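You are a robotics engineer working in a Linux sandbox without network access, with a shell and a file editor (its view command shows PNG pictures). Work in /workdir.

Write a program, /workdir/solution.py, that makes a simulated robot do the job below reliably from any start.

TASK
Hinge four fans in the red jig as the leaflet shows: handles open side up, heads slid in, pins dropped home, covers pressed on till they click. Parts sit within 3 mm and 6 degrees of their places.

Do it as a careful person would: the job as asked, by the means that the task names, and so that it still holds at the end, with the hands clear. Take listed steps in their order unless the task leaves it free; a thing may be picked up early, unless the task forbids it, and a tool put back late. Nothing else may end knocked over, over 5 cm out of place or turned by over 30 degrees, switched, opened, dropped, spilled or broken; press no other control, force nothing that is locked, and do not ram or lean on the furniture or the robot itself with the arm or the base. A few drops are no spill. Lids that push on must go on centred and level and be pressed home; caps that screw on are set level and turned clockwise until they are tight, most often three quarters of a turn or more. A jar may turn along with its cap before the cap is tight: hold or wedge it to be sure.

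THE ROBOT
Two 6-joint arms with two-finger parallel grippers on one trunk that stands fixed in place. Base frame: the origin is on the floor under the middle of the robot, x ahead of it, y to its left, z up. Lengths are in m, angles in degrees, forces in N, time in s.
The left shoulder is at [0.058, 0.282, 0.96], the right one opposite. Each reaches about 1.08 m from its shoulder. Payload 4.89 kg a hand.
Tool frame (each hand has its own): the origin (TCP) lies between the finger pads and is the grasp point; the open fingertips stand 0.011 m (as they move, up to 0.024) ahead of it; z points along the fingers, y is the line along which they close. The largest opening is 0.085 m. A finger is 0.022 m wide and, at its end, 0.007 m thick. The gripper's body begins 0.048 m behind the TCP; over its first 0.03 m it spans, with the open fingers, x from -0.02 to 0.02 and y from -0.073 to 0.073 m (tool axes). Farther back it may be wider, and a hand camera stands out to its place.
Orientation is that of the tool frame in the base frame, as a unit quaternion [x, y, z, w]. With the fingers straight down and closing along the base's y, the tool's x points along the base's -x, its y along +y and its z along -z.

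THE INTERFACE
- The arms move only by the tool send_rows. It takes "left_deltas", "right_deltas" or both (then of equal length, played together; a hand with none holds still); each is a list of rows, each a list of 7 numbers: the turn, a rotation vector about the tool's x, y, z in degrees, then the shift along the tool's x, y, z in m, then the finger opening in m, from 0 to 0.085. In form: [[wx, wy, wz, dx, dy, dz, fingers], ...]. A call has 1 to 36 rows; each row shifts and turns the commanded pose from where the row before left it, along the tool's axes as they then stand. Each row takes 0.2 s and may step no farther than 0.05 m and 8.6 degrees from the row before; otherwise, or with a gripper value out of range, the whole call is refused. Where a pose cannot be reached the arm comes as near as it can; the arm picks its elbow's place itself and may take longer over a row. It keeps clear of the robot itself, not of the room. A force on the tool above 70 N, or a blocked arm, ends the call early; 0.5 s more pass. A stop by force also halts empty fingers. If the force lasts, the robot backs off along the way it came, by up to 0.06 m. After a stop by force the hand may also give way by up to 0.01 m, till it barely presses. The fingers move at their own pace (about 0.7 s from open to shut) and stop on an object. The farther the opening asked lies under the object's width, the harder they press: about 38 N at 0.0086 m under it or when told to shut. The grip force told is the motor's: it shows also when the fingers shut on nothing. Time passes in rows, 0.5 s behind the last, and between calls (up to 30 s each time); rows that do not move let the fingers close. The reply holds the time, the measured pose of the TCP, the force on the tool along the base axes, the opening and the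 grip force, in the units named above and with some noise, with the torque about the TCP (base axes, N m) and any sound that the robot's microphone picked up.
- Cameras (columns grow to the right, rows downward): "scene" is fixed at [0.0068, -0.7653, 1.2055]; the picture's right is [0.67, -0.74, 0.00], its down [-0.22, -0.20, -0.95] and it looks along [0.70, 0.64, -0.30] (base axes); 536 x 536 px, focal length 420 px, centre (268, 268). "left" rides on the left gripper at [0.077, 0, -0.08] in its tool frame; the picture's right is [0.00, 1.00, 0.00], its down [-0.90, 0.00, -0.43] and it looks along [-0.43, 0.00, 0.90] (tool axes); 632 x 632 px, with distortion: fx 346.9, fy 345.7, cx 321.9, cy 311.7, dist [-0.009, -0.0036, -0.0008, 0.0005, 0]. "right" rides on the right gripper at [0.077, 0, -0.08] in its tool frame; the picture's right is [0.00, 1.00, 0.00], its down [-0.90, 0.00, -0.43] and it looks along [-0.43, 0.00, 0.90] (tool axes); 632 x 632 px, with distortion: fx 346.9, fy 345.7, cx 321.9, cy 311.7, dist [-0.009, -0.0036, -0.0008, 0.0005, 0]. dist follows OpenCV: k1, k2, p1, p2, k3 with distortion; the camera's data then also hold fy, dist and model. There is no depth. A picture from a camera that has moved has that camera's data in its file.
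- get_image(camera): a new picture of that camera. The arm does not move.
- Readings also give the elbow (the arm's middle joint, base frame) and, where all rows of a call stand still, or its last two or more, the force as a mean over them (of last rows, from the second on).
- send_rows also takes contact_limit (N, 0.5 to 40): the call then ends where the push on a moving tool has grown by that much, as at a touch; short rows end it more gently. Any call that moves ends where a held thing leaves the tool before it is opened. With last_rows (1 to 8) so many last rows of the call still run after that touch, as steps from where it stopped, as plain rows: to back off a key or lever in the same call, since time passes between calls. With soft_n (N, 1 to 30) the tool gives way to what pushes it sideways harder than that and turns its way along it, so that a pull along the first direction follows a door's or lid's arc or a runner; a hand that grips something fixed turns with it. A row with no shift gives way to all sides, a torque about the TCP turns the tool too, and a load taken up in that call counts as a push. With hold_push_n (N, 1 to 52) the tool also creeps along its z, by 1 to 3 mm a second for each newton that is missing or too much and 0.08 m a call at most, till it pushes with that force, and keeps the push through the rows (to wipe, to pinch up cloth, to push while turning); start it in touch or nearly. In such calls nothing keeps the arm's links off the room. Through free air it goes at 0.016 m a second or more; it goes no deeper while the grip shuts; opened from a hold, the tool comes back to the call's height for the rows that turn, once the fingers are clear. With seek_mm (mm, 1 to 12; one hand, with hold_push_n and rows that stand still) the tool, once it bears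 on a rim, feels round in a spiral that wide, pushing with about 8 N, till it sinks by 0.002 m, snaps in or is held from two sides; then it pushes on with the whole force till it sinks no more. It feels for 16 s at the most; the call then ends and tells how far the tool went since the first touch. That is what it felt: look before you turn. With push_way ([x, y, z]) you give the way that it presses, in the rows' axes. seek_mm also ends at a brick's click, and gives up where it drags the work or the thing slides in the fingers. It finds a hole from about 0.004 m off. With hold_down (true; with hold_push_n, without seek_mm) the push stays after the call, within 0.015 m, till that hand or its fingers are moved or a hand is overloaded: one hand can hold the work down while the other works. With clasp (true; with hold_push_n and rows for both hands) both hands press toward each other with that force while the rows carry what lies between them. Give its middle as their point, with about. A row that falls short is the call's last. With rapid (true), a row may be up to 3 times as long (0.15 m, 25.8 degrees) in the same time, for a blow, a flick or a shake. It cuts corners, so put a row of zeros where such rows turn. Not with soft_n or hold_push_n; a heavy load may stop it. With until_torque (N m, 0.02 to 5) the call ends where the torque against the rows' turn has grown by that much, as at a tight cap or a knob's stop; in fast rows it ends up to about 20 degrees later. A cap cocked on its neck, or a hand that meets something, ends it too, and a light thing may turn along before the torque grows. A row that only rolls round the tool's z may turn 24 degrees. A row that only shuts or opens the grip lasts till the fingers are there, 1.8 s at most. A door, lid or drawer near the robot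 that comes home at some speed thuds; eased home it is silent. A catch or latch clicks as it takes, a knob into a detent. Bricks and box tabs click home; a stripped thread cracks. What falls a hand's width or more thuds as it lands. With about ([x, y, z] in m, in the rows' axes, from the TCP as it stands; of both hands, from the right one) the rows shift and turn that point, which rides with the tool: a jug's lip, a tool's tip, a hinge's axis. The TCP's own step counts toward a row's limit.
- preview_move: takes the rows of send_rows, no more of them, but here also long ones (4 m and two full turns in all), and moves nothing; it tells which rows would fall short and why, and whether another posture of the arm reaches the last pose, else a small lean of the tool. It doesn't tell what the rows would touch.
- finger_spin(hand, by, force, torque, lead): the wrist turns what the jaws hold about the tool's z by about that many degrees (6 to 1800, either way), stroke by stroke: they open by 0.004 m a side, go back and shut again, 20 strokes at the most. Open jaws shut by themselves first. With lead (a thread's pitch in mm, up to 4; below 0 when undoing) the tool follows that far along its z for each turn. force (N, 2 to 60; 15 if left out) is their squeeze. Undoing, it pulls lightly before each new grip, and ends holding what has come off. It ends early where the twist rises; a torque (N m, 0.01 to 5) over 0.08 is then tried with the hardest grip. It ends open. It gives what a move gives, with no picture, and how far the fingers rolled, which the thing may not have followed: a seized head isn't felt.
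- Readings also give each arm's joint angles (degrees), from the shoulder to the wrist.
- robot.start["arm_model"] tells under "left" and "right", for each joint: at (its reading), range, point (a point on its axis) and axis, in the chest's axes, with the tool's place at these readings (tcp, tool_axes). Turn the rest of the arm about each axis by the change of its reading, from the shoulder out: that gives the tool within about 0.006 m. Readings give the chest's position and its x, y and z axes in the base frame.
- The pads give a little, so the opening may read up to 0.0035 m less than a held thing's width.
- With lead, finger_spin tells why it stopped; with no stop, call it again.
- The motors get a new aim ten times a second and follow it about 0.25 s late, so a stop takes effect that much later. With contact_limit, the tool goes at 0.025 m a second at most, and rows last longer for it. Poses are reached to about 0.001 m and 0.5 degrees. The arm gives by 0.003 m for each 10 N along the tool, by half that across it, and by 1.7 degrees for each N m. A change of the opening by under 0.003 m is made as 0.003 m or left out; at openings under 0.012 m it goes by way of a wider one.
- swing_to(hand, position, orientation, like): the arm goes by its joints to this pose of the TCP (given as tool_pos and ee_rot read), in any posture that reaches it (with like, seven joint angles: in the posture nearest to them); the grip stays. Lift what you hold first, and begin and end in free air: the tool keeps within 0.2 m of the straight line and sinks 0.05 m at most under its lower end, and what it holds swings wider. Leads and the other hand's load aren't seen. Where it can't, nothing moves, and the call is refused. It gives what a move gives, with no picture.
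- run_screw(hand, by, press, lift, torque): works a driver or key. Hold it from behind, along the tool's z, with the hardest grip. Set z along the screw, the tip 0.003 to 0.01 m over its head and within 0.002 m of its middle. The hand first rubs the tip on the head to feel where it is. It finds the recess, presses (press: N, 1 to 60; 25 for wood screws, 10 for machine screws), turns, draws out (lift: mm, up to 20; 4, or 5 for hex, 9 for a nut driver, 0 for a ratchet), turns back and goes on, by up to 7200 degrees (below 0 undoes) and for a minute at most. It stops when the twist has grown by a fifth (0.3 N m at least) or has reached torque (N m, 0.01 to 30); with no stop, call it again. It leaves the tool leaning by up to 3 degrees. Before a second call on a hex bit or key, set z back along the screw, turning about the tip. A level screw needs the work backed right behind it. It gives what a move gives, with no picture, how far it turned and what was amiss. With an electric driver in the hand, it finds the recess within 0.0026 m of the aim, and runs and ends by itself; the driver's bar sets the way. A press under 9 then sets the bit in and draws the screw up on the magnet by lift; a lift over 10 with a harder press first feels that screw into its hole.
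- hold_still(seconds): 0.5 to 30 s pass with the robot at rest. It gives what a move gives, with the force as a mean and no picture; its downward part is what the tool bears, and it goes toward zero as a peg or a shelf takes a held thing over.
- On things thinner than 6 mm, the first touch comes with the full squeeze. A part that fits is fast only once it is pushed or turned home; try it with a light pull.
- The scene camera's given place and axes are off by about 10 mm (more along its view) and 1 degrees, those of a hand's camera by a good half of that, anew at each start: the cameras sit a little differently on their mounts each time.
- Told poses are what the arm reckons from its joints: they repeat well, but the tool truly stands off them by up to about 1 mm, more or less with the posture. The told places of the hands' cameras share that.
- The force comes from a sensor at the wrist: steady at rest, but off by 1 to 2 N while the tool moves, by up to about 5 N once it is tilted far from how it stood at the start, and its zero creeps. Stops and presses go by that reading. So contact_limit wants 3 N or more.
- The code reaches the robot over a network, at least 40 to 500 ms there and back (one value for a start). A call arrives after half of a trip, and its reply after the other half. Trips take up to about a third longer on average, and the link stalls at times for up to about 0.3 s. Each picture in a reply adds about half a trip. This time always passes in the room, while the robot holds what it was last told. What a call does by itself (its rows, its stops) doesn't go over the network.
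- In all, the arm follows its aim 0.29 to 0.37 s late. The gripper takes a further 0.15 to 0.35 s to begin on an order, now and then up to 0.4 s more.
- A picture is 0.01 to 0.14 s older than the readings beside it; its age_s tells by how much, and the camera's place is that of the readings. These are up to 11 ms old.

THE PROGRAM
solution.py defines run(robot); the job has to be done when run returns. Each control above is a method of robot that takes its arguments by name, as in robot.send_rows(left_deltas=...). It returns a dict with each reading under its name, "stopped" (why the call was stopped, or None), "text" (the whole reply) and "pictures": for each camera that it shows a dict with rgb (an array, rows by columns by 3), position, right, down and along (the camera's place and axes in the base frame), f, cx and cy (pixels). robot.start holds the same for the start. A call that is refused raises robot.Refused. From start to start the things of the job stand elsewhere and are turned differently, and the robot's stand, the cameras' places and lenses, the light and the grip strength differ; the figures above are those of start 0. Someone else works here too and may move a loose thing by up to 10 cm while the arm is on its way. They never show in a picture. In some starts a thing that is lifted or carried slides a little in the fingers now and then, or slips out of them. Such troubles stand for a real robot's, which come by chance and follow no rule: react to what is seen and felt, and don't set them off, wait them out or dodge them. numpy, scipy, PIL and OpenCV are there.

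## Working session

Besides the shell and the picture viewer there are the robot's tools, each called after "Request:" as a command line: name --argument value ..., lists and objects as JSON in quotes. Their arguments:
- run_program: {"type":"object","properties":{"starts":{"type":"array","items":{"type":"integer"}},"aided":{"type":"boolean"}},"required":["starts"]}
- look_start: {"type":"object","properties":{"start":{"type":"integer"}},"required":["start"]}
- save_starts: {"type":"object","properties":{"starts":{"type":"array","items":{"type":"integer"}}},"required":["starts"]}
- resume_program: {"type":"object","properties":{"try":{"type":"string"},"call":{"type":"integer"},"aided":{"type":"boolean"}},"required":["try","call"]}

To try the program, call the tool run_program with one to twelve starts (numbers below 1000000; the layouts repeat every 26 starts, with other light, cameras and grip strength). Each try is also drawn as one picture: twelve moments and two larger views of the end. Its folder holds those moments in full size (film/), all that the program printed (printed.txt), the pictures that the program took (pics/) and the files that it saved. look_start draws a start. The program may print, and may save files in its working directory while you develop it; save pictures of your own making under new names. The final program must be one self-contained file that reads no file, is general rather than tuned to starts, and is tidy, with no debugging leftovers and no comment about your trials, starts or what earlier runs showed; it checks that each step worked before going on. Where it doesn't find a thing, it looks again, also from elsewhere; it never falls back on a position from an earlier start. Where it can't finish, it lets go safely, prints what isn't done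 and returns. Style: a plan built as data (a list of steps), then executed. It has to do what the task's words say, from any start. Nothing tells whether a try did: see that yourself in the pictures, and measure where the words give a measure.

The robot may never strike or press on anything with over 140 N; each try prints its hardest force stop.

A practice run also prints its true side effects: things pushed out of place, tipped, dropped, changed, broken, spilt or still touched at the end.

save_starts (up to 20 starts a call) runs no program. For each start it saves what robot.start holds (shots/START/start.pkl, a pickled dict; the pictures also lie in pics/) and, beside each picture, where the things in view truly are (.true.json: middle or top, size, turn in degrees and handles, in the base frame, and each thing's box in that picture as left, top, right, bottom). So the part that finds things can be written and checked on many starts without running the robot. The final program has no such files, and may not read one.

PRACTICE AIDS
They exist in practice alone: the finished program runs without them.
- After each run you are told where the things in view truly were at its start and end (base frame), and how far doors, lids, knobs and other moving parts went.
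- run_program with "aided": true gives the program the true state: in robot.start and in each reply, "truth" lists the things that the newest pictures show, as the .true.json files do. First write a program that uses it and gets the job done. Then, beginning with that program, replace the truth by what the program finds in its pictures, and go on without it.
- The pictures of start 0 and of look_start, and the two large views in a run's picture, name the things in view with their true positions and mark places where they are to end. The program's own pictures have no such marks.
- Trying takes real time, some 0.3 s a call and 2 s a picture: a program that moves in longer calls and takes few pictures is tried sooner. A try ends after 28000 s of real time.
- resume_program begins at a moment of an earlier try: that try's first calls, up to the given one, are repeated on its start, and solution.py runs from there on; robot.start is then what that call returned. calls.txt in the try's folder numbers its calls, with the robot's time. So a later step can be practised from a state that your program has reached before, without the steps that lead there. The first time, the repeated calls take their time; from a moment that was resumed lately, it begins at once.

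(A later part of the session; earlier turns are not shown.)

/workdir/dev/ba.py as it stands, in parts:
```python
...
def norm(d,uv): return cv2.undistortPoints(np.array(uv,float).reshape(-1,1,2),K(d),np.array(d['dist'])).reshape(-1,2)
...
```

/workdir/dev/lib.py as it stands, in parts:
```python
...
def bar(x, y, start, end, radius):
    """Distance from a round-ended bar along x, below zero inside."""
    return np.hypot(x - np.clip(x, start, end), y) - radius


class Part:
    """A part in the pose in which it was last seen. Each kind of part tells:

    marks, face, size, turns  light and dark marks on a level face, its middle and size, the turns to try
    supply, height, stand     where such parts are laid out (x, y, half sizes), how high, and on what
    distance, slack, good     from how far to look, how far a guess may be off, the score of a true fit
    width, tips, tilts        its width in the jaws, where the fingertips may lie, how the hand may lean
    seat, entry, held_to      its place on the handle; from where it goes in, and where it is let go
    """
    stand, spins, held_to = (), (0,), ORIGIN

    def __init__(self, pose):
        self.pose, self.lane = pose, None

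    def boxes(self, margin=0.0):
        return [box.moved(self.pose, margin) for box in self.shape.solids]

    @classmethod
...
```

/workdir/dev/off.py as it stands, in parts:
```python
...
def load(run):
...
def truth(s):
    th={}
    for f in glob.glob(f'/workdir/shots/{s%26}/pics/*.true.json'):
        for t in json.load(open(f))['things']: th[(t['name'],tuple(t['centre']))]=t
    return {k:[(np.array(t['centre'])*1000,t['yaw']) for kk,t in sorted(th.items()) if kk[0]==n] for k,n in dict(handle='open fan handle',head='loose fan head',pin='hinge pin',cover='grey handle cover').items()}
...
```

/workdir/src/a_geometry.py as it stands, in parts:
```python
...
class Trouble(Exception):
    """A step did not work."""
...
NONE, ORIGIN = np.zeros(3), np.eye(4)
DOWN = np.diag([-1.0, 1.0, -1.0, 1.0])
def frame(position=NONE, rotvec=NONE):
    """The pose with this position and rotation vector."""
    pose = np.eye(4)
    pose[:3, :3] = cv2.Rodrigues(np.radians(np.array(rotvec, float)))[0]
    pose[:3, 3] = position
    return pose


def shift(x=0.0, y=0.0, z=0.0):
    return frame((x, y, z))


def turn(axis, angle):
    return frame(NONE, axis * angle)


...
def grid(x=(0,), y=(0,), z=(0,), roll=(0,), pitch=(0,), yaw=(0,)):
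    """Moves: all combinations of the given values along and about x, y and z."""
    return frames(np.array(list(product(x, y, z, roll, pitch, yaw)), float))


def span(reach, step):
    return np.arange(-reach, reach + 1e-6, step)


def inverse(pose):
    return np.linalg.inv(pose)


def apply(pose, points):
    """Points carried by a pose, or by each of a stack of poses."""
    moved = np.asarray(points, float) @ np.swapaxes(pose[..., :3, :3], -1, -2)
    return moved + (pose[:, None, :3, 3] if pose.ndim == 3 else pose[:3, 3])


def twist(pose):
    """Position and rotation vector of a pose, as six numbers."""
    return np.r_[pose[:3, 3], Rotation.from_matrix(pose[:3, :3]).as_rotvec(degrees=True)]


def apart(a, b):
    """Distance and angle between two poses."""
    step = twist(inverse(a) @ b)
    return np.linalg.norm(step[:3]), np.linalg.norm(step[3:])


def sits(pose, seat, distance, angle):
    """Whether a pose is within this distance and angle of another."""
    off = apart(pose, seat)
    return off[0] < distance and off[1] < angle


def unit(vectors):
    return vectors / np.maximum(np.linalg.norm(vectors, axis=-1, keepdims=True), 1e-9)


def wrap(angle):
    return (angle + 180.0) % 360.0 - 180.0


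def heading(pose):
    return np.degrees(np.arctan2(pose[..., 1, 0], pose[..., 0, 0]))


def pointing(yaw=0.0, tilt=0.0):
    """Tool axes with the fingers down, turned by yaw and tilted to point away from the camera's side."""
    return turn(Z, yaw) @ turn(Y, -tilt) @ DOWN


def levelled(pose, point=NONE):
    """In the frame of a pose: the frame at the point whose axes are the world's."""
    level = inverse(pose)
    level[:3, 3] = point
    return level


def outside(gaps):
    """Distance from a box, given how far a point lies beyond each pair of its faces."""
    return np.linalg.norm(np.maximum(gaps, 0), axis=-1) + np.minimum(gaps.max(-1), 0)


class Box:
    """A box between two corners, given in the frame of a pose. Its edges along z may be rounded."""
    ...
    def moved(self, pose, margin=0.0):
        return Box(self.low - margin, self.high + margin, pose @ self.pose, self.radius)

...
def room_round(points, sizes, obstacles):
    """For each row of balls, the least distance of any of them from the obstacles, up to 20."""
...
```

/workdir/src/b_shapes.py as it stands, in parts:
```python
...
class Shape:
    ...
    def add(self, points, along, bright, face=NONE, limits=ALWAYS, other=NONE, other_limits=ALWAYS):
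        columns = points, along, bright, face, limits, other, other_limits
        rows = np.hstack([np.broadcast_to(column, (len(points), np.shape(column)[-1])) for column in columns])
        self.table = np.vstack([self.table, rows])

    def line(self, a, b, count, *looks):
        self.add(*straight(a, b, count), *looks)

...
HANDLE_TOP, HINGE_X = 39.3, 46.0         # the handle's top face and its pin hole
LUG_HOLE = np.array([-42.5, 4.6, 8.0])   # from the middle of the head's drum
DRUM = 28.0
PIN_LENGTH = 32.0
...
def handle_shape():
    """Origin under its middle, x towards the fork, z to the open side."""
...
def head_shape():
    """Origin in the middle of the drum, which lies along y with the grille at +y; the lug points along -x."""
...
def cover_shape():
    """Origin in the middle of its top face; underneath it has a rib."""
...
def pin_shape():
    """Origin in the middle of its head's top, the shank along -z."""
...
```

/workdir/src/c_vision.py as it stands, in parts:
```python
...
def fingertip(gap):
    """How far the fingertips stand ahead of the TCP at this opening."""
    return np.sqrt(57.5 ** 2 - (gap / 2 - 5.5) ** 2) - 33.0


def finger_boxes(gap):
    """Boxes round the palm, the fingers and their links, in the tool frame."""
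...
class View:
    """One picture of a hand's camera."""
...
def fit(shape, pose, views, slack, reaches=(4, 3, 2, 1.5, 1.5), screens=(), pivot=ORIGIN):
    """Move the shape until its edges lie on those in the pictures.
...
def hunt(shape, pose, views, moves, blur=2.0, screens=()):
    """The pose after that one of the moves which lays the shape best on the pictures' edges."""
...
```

View /workdir/runs/017_start23/film.png

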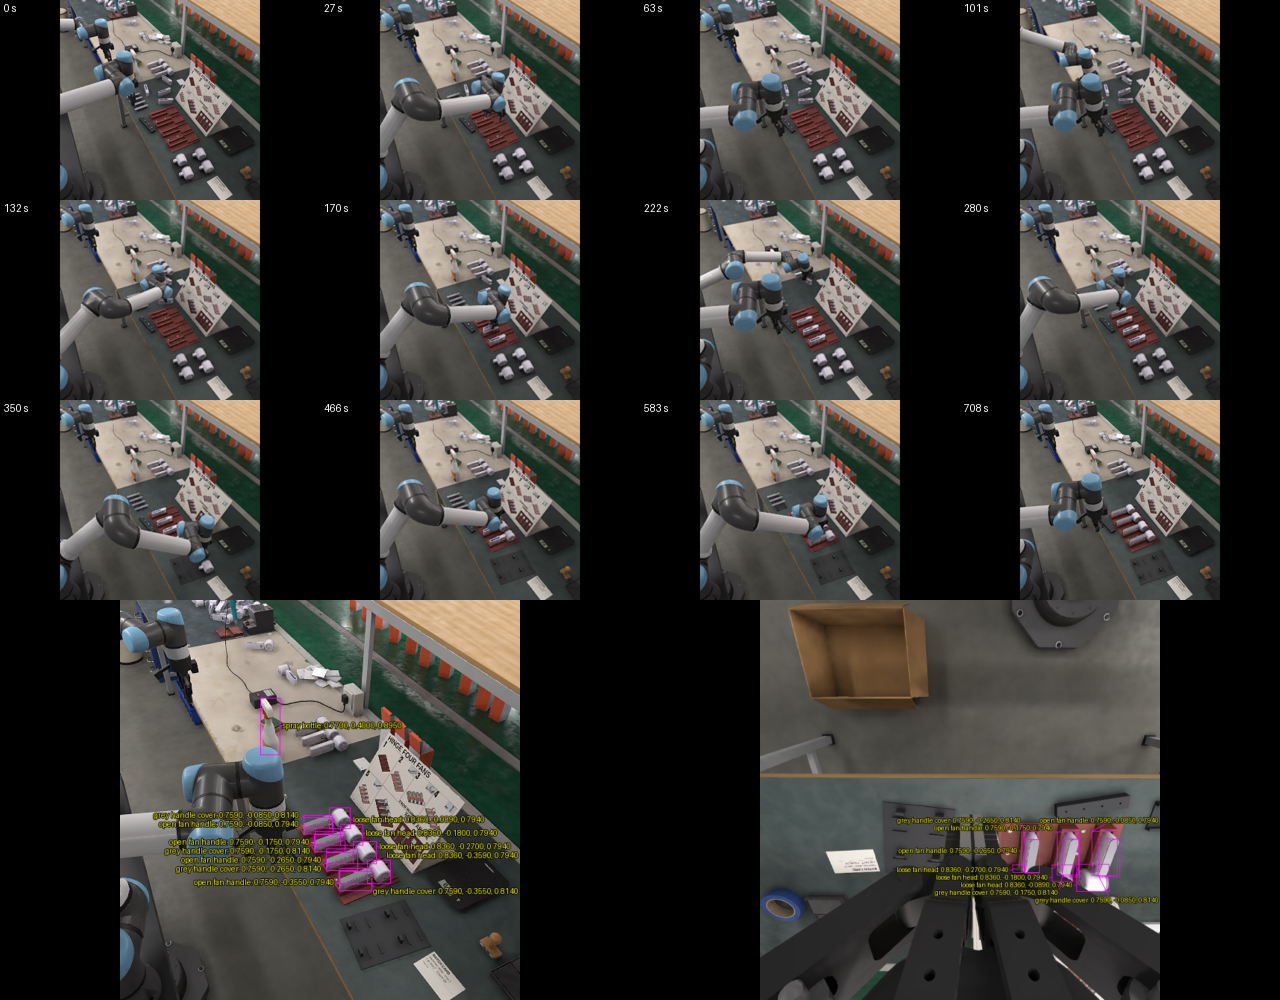

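```bash
cd /workdir/dev; python3 - <<'E'
from off import *
J=pickle.load(open('jigs.pkl','rb'))
print(np.array([J[s] for s in range(26)]).T.round())
for s in range(0,26,3):
    T=truth(s); print(s,[y for c,y in T['cover']],[y for c,y in T['head']])
E
grep -h "STOP" ../runs/017_start*/out.txt | grep -v "touch at" | cut -c1-220 | head -30
```

```text
[[ 809  809  809  809  809  809  759  759  759  809  809  809  709  809  809  759  709  759  709  809  809  759  809  759  759  759]
 [-170 -170 -220 -270 -120 -170 -270 -170 -120 -270 -170 -120 -170 -120 -120 -270 -220 -120 -220 -120 -220 -220 -120 -220 -270 -120]]
0 [1.0, 2.0, 2.0, 2.0] [-2.0, -2.0, -2.0, -2.0]
3 [6.0, 7.0, 7.0, 7.0] [3.0, 3.0, 3.0, 3.0]
6 [8.0, 9.0, 9.0, 9.0] [1.0, 1.0, 1.0, 1.0]
9 [-4.0, -4.0, -4.0, -5.0] [-3.0, -3.0, -3.0, -3.0]
12 [0.0, 0.0, 0.0, -1.0] [0.0, 0.0, 0.0, 0.0]
15 [-10.0, -9.0, -9.0, -10.0] [-3.0, -3.0, -3.0, -3.0]
18 [-2.0, -1.0, -1.0, -3.0] [-3.0, -3.0, -3.0, -3.0]
21 [5.0, 7.0, 7.0, 6.0] [-6.0, -6.0, -6.0, -6.0]
24 [-1.0, -1.0, -1.0, -2.0] [4.0, 4.0, 4.0, 4.0]
[193 416.0]     right STOP stopped in row 10 (right hand): the held thing left the tool; the commanded pose is now the measured one at [ 117.86 -134.32  129.3 ] F [-0.1 -1.4 -1.1] w 46.8
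[292 640.8]     right STOP stopped in row 24 (right hand): the held thing left the tool; the commanded pose is now the measured one heard: thud at [-211.     74.33   75.47] F [-0.1 -0.6  0.4] w 11.2
[303 580.2]     right STOP stopped in row 5 (right hand): the held thing left the tool; the commanded pose is now the measured one at [-61.84 385.02  72.95] F [-1.3  0.4 -0.1] w 10.9
[242 554.7]     right STOP stopped in row 15 (right hand): the held thing left the tool; the commanded pose is now the measured one heard: thud at [-134.64  -46.62   87.4 ] F [-0.5  0.5  0.2] w 0.0
[91 202.7]     left STOP stopped in row 3 (left hand): the held thing left the tool; the commanded pose is now the measured one at [ -39.17 -153.1   101.87] F [-0.6 -1.6  5. ] w 12.2
[116 265.3]     left STOP stopped in row 25 (left hand): the held thing left the tool; the commanded pose is now the measured one at [-37.03 -75.09 109.01] F [ 0.2 -0.9  1.2] w 12.2
[282 544.9]     right STOP stopped in row 7 (right hand): the held thing left the tool; the commanded pose is now the measured one at [-174.23  165.93   72.24] F [ 0.7  0.  -0.3] w 11.5
```

```bash
cd /workdir; cat > src/d_arm.py <<'E'
# ---------------------------------------------------------------------------- the arms

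UPPER_ARM, FOREARM, SIDEWAYS, WRIST, HAND, LINK = 425.0, 392.0, 134.0, 100.0, 242.0, 46.0
FULL_STRETCH = 809.0      # shoulder to wrist, short of a straight elbow
OPEN, PAD = 85.0, 11.0    # the widest opening, and half the width of a finger
BENCH = 760.0             # about the height of the bench; the jig then tells it exactly
BENCH_EDGE = -175.0
ROOM = 12.0               # kept free round the arm and its load on the way
UNSEEN = Box((BENCH_EDGE, -2000, 0), (1500, 2000, 70))      # holds the parts, wherever they may lie

Posture = namedtuple('Posture', 'spare stretch links')


def hand_balls(gap):
    """Balls (x, y, z, radius) that fill the gripper, its camera and its flange, in the tool frame."""
    inner, tip = gap / 2, fingertip(gap)
    finger = [(x, inner + out, tip - 1, 1) for x in (-10, 10) for out in (1, 6)]
    finger += [(x, inner + 3.5, tip - 3.5, 3.5) for x in (-7.5, -2.5, 2.5, 7.5)]
    finger += [(x, inner + 6, tip - back, 6) for x in (-6, 6) for back in (12, 22, 32)]
    finger += [(x, inner + out, tip - back, 9) for x in (-5, 5) for out, back in ((10, 42), (24, 51))]
    finger += [(x, inner + 7, tip - 45, 7) for x in (-13, 13)]
    finger += [(0, 0.5 * inner + 36, tip - 64, 14), (0, 55, -78, 17), (0, 20, -72, 22)]
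    body = [(0, 0, z, 42) for z in range(-95, -245, -28)]
    body += [(x, 0, z, 21) for x, z in ((79, -90), (84, -100), (65, -107), (48, -113))] + [(-40, 0, -98, 26)]
    return np.array(finger + [(x, -y, z, r) for x, y, z, r in finger] + body, float)


def hand_boxes(gap):
    """Boxes round the same."""
    return finger_boxes(gap) + [Box((-42, -42, -245), (42, 42, -63), radius=42),
                                Box((30, -22, -134), (105, 22, -69)), Box((-66, -26, -124), (-30, 26, -72))]


class Arm:
    """One arm: where it can go, how it gets there, what it holds and what it last felt."""

    def __init__(self, robot, name):
        self.robot, self.name, self.side = robot, name, 1 if name == 'left' else -1
        self.origin = ORIGIN
        self.base = 1000 * np.add(robot.start['chest position'], robot.start['arm_model'][name]['point'][0])
        self.home = shift(*self.base + (420, 0, 170)) @ pointing()
        self.heard = ''
        self.read(robot.start)
        self.aim, self.gap = self.pose, min(self.width, OPEN)
        self.mount, self.mount_error = None, ORIGIN
        self.load, self.hold = None, None
        self.reckon_from(shift(z=BENCH))

    def reckon_from(self, origin):
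        """From now on give all poses in the frame of this one."""
        back = inverse(origin)
        self.origin, self.home, self.pose, self.aim = (back @ p for p in (self.origin, self.home, self.pose, self.aim))
        self.base = apply(back, self.base)

    def placed(self, position, rotation):
        return self.origin @ frame(1000 * np.array(position), rotation.as_rotvec(degrees=True))

    def read(self, reply):
        own = {key[len(self.name) + 1:]: value for key, value in reply.items() if key.startswith(self.name)}
        self.pose = self.placed(own['tool_pos'], Rotation.from_quat(own['ee_rot']))
        self.width, self.force, self.stopped = 1000 * own['grip_width'], np.array(own['ft_force']), reply['stopped']
        self.heard += ' '.join(line for line in reply['text'].splitlines() if line.startswith('heard'))

    def posture(self, poses):
        """For a stack of tool poses: the reach to spare (below zero: none), the stretch, points along the links."""
        z = poses[:, :3, 2]
        centre = poses[:, :3, 3] - HAND * z - self.base
        radius = np.sqrt(np.maximum(centre[:, 0] ** 2 + centre[:, 1] ** 2 - SIDEWAYS ** 2, 1.0))
        azimuth = np.arctan2(centre[:, 1], centre[:, 0]) + self.side * np.arctan2(SIDEWAYS, radius)
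        left = np.stack([-np.sin(azimuth), np.cos(azimuth), 0 * azimuth], 1)
        link = unit(np.cross(z, left))
        inner = centre - WRIST * link
        outer = inner + self.side * SIDEWAYS * left
        stretch = np.linalg.norm(outer, axis=1)
        share = np.minimum((stretch ** 2 + UPPER_ARM ** 2 - FOREARM ** 2) / (2 * stretch), UPPER_ARM)[:, None]
        elbow = unit(outer) * share + np.cross(unit(outer), left) * np.sqrt(UPPER_ARM ** 2 - share ** 2)
        roll = np.degrees(np.arccos(np.clip(-(poses[:, :3, 0] * link).sum(1), -1, 1)))
        bend = np.degrees(np.arccos(np.minimum(np.abs((z * left).sum(1)), 1)))
        spare = np.min([FULL_STRETCH - stretch, stretch - 250, 5 * (171 - roll), 5 * (bend - 22)], 0)
        links = ((elbow, outer, 9), (outer + self.side * 15 * left, inner, 5), (inner, centre, 4))
        points = np.stack([a + k * (b - a) for a, b, count in links for k in np.linspace(0, 1, count)], 1)
        return Posture(spare, stretch, self.base + points)

    def clearance(self, poses, balls, obstacles):
        """For each pose, the least distance of the links and of the hand's balls from the obstacles."""
        links = self.posture(poses).links
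        sizes = np.r_[balls[:, 3], np.full(links.shape[1], LINK)]
        return room_round(np.concatenate([apply(poses, balls[:, :3]), links], 1), sizes, obstacles)

    def boxes(self):
        """The hand and the links as they now stand, for the other arm to keep clear of."""
        cubes = [Box(point - LINK, point + LINK) for point in self.posture(self.aim[None]).links[0]]
        return cubes + [box.moved(self.aim) for box in hand_boxes(self.width)]

    def load_points(self):
        return apply(inverse(self.hold.pose), self.load.hull)

    def bulk(self):
        """The hand's balls together with its load."""
        if self.load is None:
            return np.vstack([hand_balls(self.gap), hand_balls(self.width)])
        return np.vstack([hand_balls(self.width), np.pad(self.load_points(), ((0, 0), (0, 1)))])

    def has_grip(self):
        """Whether the fingers are stopped by something short of the opening asked."""
        return self.width > self.gap + 2.5

    def between(self, a, b, step=40.0):
        """Poses on the straight way from a to b, with the hand rolling the way round that its joint allows."""
        ends = []
        for pose in (a, b):
            lean = unit(np.cross(-Z, pose[:3, 2])) * leaning(pose)
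            out = pose[:3, 3] - HAND * pose[:3, 2] - self.base
            ahead = np.degrees(np.arctan2(out[1], out[0]) + self.side * SIDEWAYS / np.hypot(*out[:2]))
            ends.append(np.r_[pose[:3, 3], lean, ahead + wrap(heading(frame(NONE, -lean) @ pose @ DOWN) - ahead)])
        change = ends[1] - ends[0]
        count = int(max(np.linalg.norm(change[:3]) / step, np.linalg.norm(change[3:]) / 7.5)) + 1
        states = [ends[0] + change * (k + 1) / count for k in range(count)]
        return [frame(state[:3], state[3:6]) @ pointing(state[6]) for state in states]

    def drawn_in(self, poses, least=0.0):
        """A pose or a stack of them moved towards the arm's base: by least, and on until within reach."""
        stack = np.array(poses).reshape(-1, 4, 4)
        inward = unit((self.base - stack[:, :3, 3]) * (1, 1, 0))
        stack[:, :3, 3] += least * inward
        for _ in range(5):
            stack[:, :3, 3] += np.maximum(self.posture(stack).stretch - FULL_STRETCH + 1, 0)[:, None] * inward
        return stack.reshape(np.shape(poses))

    def flight(self, marks, obstacles, ceiling):
        """A way through the marks that is raised just clear of what lies under it. None if there is none."""
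        track = np.array(marks[:1] + [pose for a, b in zip(marks, marks[1:]) for pose in self.between(a, b, 20)])
        if self.load is None:
            obstacles = obstacles + [UNSEEN]
        else:
            track[1:-1, 2, 3] += ROOM + 1 - apply(track[1:-1], self.load_points())[..., 2].min(1)
        balls, heights = self.bulk(), np.full(len(track), np.inf)
        for rise in range(0, ceiling, 4):
            low = np.isinf(heights)
            if low.any():
                poses = self.drawn_in(shift(z=rise) @ track[low])
                heights[low] = np.where(self.clearance(poses, balls, obstacles) > ROOM, poses[:, 2, 3], np.inf)
        if np.isinf(heights).any():
            return None
        rows = np.arange(len(track))
        track[:, 2, 3] = (heights - 12 * np.maximum(np.abs(rows - rows[:, None]) - 1, 0)).max(1)
        way = self.drawn_in(track)
        if self.posture(way).spare.min() < 0 or self.clearance(way, balls, obstacles).min() < ROOM - 3:
            return None
        if self.load is not None:
            fronts = apply(way, self.load_points())[..., 0].min(1)
            if fronts.min() < min(BENCH_EDGE + 15, fronts[0] - 5):
                return None
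        return self.between(marks[0], way[0], 12) + list(way) + [way[-1]] + self.between(way[-1], marks[-1], 12)

    def route(self, goal, obstacles, detours=()):
        """A way to the goal: by one of the detours, straight, or swung in towards the arm's base."""
        swings = [[self.drawn_in(end, inward) for end in (self.aim, goal)] for inward in (45, 100, 200)]
        tries = product((110, 320), [*detours, [], *swings]) if self.posture(goal[None]).spare[0] > 0 else ()
        ways = (self.flight([self.aim, *marks, goal], obstacles, ceiling) for ceiling, marks in tries)
        return next(filter(None, ways), None)

    def play(self, poses, rest=0, **options):
        """Send the tool through the poses; False if the move was stopped on the way."""
        rows, aims = [], [self.aim]
        for pose in list(poses) + [poses[-1] if poses else self.aim] * rest:
            for part in [pose] if sits(pose, aims[-1], 48, 8.4) else self.between(aims[-1], pose):
                step = twist(inverse(aims[-1]) @ part)
                rows.append([*map(float, step[3:]), *map(float, step[:3] / 1000), self.gap / 1000])
                aims.append(part)
        for first in range(0, len(rows), 36):
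            self.read(self.robot.send_rows(**{self.name + '_deltas': rows[first:first + 36]}, **options))
            if self.stopped:
                self.aim = self.pose
                return False
        # The rows are steps, so the aim kept here is drawn to where the tool has come to rest.
        lag = twist(inverse(aims[-1]) @ self.pose)
        share = 0.0 if not rest else 1.0 if np.linalg.norm(lag[:3]) > 1.5 else 0.4
        self.aim = aims[-1] @ frame(share * lag[:3], share * lag[3:])
        return True

    def slide(self, goal, step=20.0, rest=0, **options):
        return self.play(self.between(self.aim, goal, step), rest, **options)

    def set_fingers(self, gap):
        self.gap = float(np.clip(gap, 0, OPEN))
        return self.play([], rest=3)

    def travel(self, goal, obstacles, detours=()):
        """Go to the goal through free air."""
        way = self.route(goal, obstacles, detours)
        if way is None:
            raise Trouble(f'the {self.name} arm finds no free way')
        arrived = self.play(way, rest=2)
        if arrived and 1.5 < apart(self.pose, goal)[0] < 12:
            arrived = self.slide(goal, rest=2)
        if not arrived or apart(self.pose, goal)[0] > 4:
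            raise Trouble(f'the {self.name} arm was held up: {self.stopped}')

    def look(self):
        view = View(self.robot.get_image(camera=self.name)['pictures'][self.name], self)
        self.pose = view.tool
        return view

    def viewpoint(self, target, distance, yaw=0.0, tilt=0.0):
        """The tool pose within reach from which the camera best looks at the target."""
        turned = pointing(yaw, tilt)
        camera = turned @ self.mount
        return self.drawn_in(shift(*(target - distance * camera[:3, 2] - camera[:3, 3])) @ turned)


E
python3 - <<'E'
import re
p='/workdir/src/a_geometry.py'; s=open(p).read()
s=s.replace('''def pointing(yaw''','''def leaning(tool):
    """The angle of the fingers from straight down."""
    return np.degrees(np.arccos(np.clip(-tool[..., 2, 2], -1, 1)))


def pointing(yaw''')
s=s.replace('''def outside(gaps):''','''def about(point, moves):
    """The moves, made about this point instead of the origin."""
    return shift(*point) @ moves @ shift(*-np.array(point))


def outside(gaps):''')
open(p,'w').write(s)
E
cat > src/e_parts.py <<'E'
# ---------------------------------------------------------------------------- the parts

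Hold = namedtuple('Hold', 'pose width dislike')     # the tool's pose in the part's frame
Leg = namedtuple('Leg', 'offset force short')       # of the way into a seat: how hard, and how short it may stop


def holds(places, width, depths, tilts, dislike=0.0):
    """Grips from above across the y axis of each place, with the pads' lowest corner at each depth under it."""
    found = []
    for place, (rank, depth), tilt, flip in product(places, enumerate(depths), sorted(set(tilts)), (0, 180)):
        sine, cosine = abs(np.sin(np.radians(tilt))), np.cos(np.radians(tilt))
        inset = min(PAD, depth / max(2 * sine, 1e-6))
        tips = shift(np.sign(tilt) * (inset - PAD), 0, (depth - inset * sine) / cosine - fingertip(width))
        found.append(Hold(place @ pointing(0, tilt) @ tips @ turn(Z, flip), width,
                          dislike + 3 * rank + (place[0, 3] / 28) ** 2))
    return found


def both_ways(*angles):
    return [sign * angle for angle in angles for sign in (1, -1)]


def bar(x, y, start, end, radius):
    """Distance from a round-ended bar along x, below zero inside."""
    return np.hypot(x - np.clip(x, start, end), y) - radius


def lattice(shape, step):
    return np.vstack([box.lattice(step) for box in shape.solids])


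class Part:
    """A part in the pose in which it was last seen. Each kind of part tells:

    marks, face, size, turns  light and dark marks on a level face, its middle and size, the turns to try
    supply, height, stand     where such parts are laid out (x, y, half sizes), how high, and on what
    distance, slack, good     from how far to look, how far a guess may be off, the score of a true fit
    middle, rests, holds      its middle, how it lies on the bench (the usual way first), how it is gripped
    seat, spins, most_drop    its place on the handle, the turns that suit it, from how high it may fall in
    entry, legs, nudges       from where it goes in, along which way, and the shifts to try if it jams
    """
    stand, spins, most_drop = (), (0,), 0.0
    nudges = (0, 0), (0, 0), (0, 0.8), (0, -0.8), (0.8, 0), (-0.8, 0)

    def __init__(self, pose):
        self.pose, self.lane = pose, None
        self.astray, self.lost, self.troubles = False, False, 0

    def boxes(self, margin=0.0):
        return [box.moved(self.pose, margin) for box in self.shape.solids]

    @property
    def centre(self):
        return apply(self.pose, self.middle)

    @classmethod
    def fitted(cls, pose, views, screens=(), slack=None):
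        return fit(cls.shape, pose, views, slack or cls.slack, screens=screens, pivot=levelled(pose, cls.middle))

    def starts(self):
        """Poses as if in which the part may be gripped: its own first, and each with the hand's lean or turn."""
        return [(self.pose @ turn(Z, spin), abs(spin)) for spin in self.spins]

    def detours(self, end):
        """Ways to the end over the jig, as lists of poses: lengthwise, so that a fall does not upset the part."""
        if abs(self.pose[1, 3] - end[1, 3]) < 70:
            return []
        quarter = 90 * np.sign(wrap(heading(self.pose) - heading(end)) or 1)
        return [[shift(y=y - end[1, 3]) @ end @ turn(Z, sign * quarter)
                 for y in (np.clip(self.pose[1, 3], -230, 230), end[1, 3])] for sign in (1, -1)]


class Handle(Part):
    name, shape = 'handle', handle_shape()
    hull, middle = lattice(shape, 14), (0, 0, HANDLE_TOP / 2)
    face, size, turns = (0, 0, HANDLE_TOP), 62, range(0, 360, 5)
    supply, height = (80, 370, 230, 200), 0.0
    distance, slack, good = 320, (3, 3, 0.7, 0.3, 0.3, 4), 0.75
    rests = ORIGIN, shift(z=10.5) @ turn(X, 90)
    holds = (holds(grid((-24, 0, 22), z=[HANDLE_TOP - 8]), 21, (12, 5), both_ways(0, 12, 24, 33, 41, 48))
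             + holds(grid((-24, 0, 22), z=[HANDLE_TOP / 2], roll=(90, -90)), HANDLE_TOP, (6, 1), both_ways(0, 20, 40))
             + holds(grid((-24, 0, 22), z=[8], roll=[180]), 21, [8], both_ways(0, 20, 40)))
    seat, entry = ORIGIN, shift(z=24)
    legs = Leg(shift(z=15), 10, 2), Leg(shift(z=-1), 10, 2.3)

    @staticmethod
    def marks(x, y):
        top, hole = bar(x, y, -46, 46, 10.5), bar(x, y, HINGE_X, HINGE_X, 3.9)
        return np.select([hole < 0, (np.abs(x + 18) < 33) & (np.abs(y) < 4.3), top < 0, top < 4], [-3, -1.2, 1, -0.4])

    def starts(self):
        point = np.add(self.middle, 4 * self.pose[2, :3])
        return [(self.pose @ about(point, turn(X, lean)), 4 * abs(lean)) for lean in span(32, 8)[np.argsort(np.abs(span(32, 8)))]]


class Head(Part):
    name, shape = 'head', head_shape()
    hull, middle = lattice(shape, 14), (0, 0, 0)
    face, size, turns = LUG_HOLE, 22, range(0, 360, 15)
    supply, height = (20, -320, 170, 150), 32.0
    stand = [Box((-68, -50, -32), (60, 50, -26)), Box((-50, -4, -32), (-34, 13, -8))]
    distance, slack, good = 280, (3, 3, 1, 0.5, 2, 8), 0.6
    rests = shift(z=DRUM) @ turn(Y, -24.4), shift(z=27.5) @ turn(X, 90), shift(z=DRUM)
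    holds = (holds(grid(pitch=range(-180, 180, 9)) @ shift(z=10), 55, (12, 3), [0], 0.0)
             + holds(grid(pitch=(0, 45, 90, 135)) @ turn(X, 90) @ shift(z=21), 2 * DRUM, [8], both_ways(0, 25))
             + holds(grid(pitch=(0, 45, 90, 135)) @ turn(X, -90) @ shift(z=21), 2 * DRUM, [8], both_ways(0, 25)))
    seat, entry = shift(HINGE_X - LUG_HOLE[0], -LUG_HOLE[1], 19.3), shift(24, 0, 20)
    legs = Leg(shift(24, 0, 12), 6, 2), Leg(shift(24, 0, 0.5), 6, 1.5), Leg(shift(-3, 0, 0.5), 5, 4.2)

    @staticmethod
    def marks(x, y):
        lug, hole = bar(x, y, 0, 12, 7.0), np.hypot(x, y)
        return np.select([hole < 2.2, hole < 3.4, lug < 0, (lug < 7) & (x < 6)], [-14, 0, 1, -0.25])

    @classmethod
    def fitted(cls, pose, views, screens=(), slack=None):
        swung = hunt(cls.shape, pose, views, about(LUG_HOLE, grid(yaw=span(30, 1.5))))
        fits = [super(Head, cls).fitted(guess, views, screens, slack) for guess in (pose, swung)]
        return max(fits, key=lambda found: found.score)

    def detours(self, end):
        """Behind the handles, over the rails."""
        return [[shift(8, np.clip(self.pose[1, 3], -215, 215) - end[1, 3]) @ end, shift(8) @ end]]


class Pin(Part):
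    name, shape = 'pin', pin_shape()
    hull, middle = lattice(shape, 8), (0, 0, -PIN_LENGTH / 2)
    face, size, turns = NONE, 10, [0]
    supply, height = (-125, 0, 70, 200), 36.0
    stand = [Box((-24, -24, -36), (24, 24, -18))]
    distance, slack, good = 210, (2, 2, 0.7, 1, 1, 1), 0.45
    rests = shift(z=3.5) @ turn(Y, -87), shift(z=PIN_LENGTH)
    holds = (holds([shift(z=-1.25)], 7, (13.5, 6, 2), both_ways(0, 8, 16, 30))
             + holds([shift(z=-2.5) @ turn(Y, 90)], 7, (5, 2.7, 1.7), (0, 15, 28, 40, 52)))
    seat, spins, most_drop = shift(HINGE_X, 0, HANDLE_TOP), sorted(range(-180, 180, 30), key=abs), 18.0
    entry, legs = shift(z=PIN_LENGTH + 7), (Leg(shift(z=PIN_LENGTH + 1.5), 6, 2), Leg(ORIGIN, 5, 2.5))
    nudges = (0, 0), (0, 0), (1.8, 0), (-1.8, 0), (3.6, 0), (-3.6, 0), (0, 1.8), (0, -1.8)

    @staticmethod
    def marks(x, y):
        return np.select([np.hypot(x, y) < 3.3, np.hypot(x, y) < 4.5, np.hypot(x, y) < 9], [1, 0, -0.2])

    @classmethod
    def fitted(cls, pose, views, screens=(), slack=None):
        """The pin is round, so its x axis is set upwards when it lies and ahead when it stands."""
        found = super().fitted(pose, views, screens, slack)
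        x, y, _ = found.pose[0 if abs(found.pose[2, 2]) > 0.9 else 2, :3]
        return found._replace(pose=found.pose @ turn(Z, np.degrees(np.arctan2(y, x))))

    def detours(self, end):
        """Along the front of the jig and up beside the lane, never over a handle's open slot."""
        beside = 0.0 if abs(end[1, 3]) < 90 else np.sign(end[1, 3]) * 172
        places = [(-85, self.pose[1, 3]), (-85, beside)] * int(self.pose[0, 3] < -66) + [(35, beside)]
        return [[shift(*np.subtract(place, end[:2, 3])) @ end for place in places]]


class Cover(Part):
    name, shape = 'cover', cover_shape()
    hull, middle = lattice(shape, 14), (0, 0, -1.5)
    face, size, turns = NONE, 68, range(-90, 90, 5)
    supply, height = (-80, 330, 110, 180), 17.0
    stand = [Box((-48, -34, -17), (48, 34, -11)), Box((-48, -34, -17), (-28, 34, -3)), Box((28, -34, -17), (48, 34, -3))]
    distance, slack, good = 300, (3, 3, 0.7, 0.3, 0.3, 4), 0.75
    rests = shift(z=6),
    holds = (holds(grid((-26, 0, 26)), 20.4, (8.5, 5, 2.3), both_ways(0, 10, 22, 35))
             + holds(grid((-26, 0, 26), z=[-3], roll=[180]), 20.4, (5, 2.3), both_ways(0, 10, 22)))
    seat, most_drop = shift(z=HANDLE_TOP + 3), 7.5
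    entry, legs = shift(0, -24, 20), (Leg(shift(z=20), 6, 2), Leg(shift(z=9), 6, 2), Leg(ORIGIN, 4, 2.6))

    @staticmethod
    def marks(x, y):
        top = bar(x, y, -46, 46, 10.3)
        return np.select([top < 0, top < 2, top < 10], [1, 0, -1])


KINDS = Handle, Head, Pin, Cover


E
```

```text
(no output)
```

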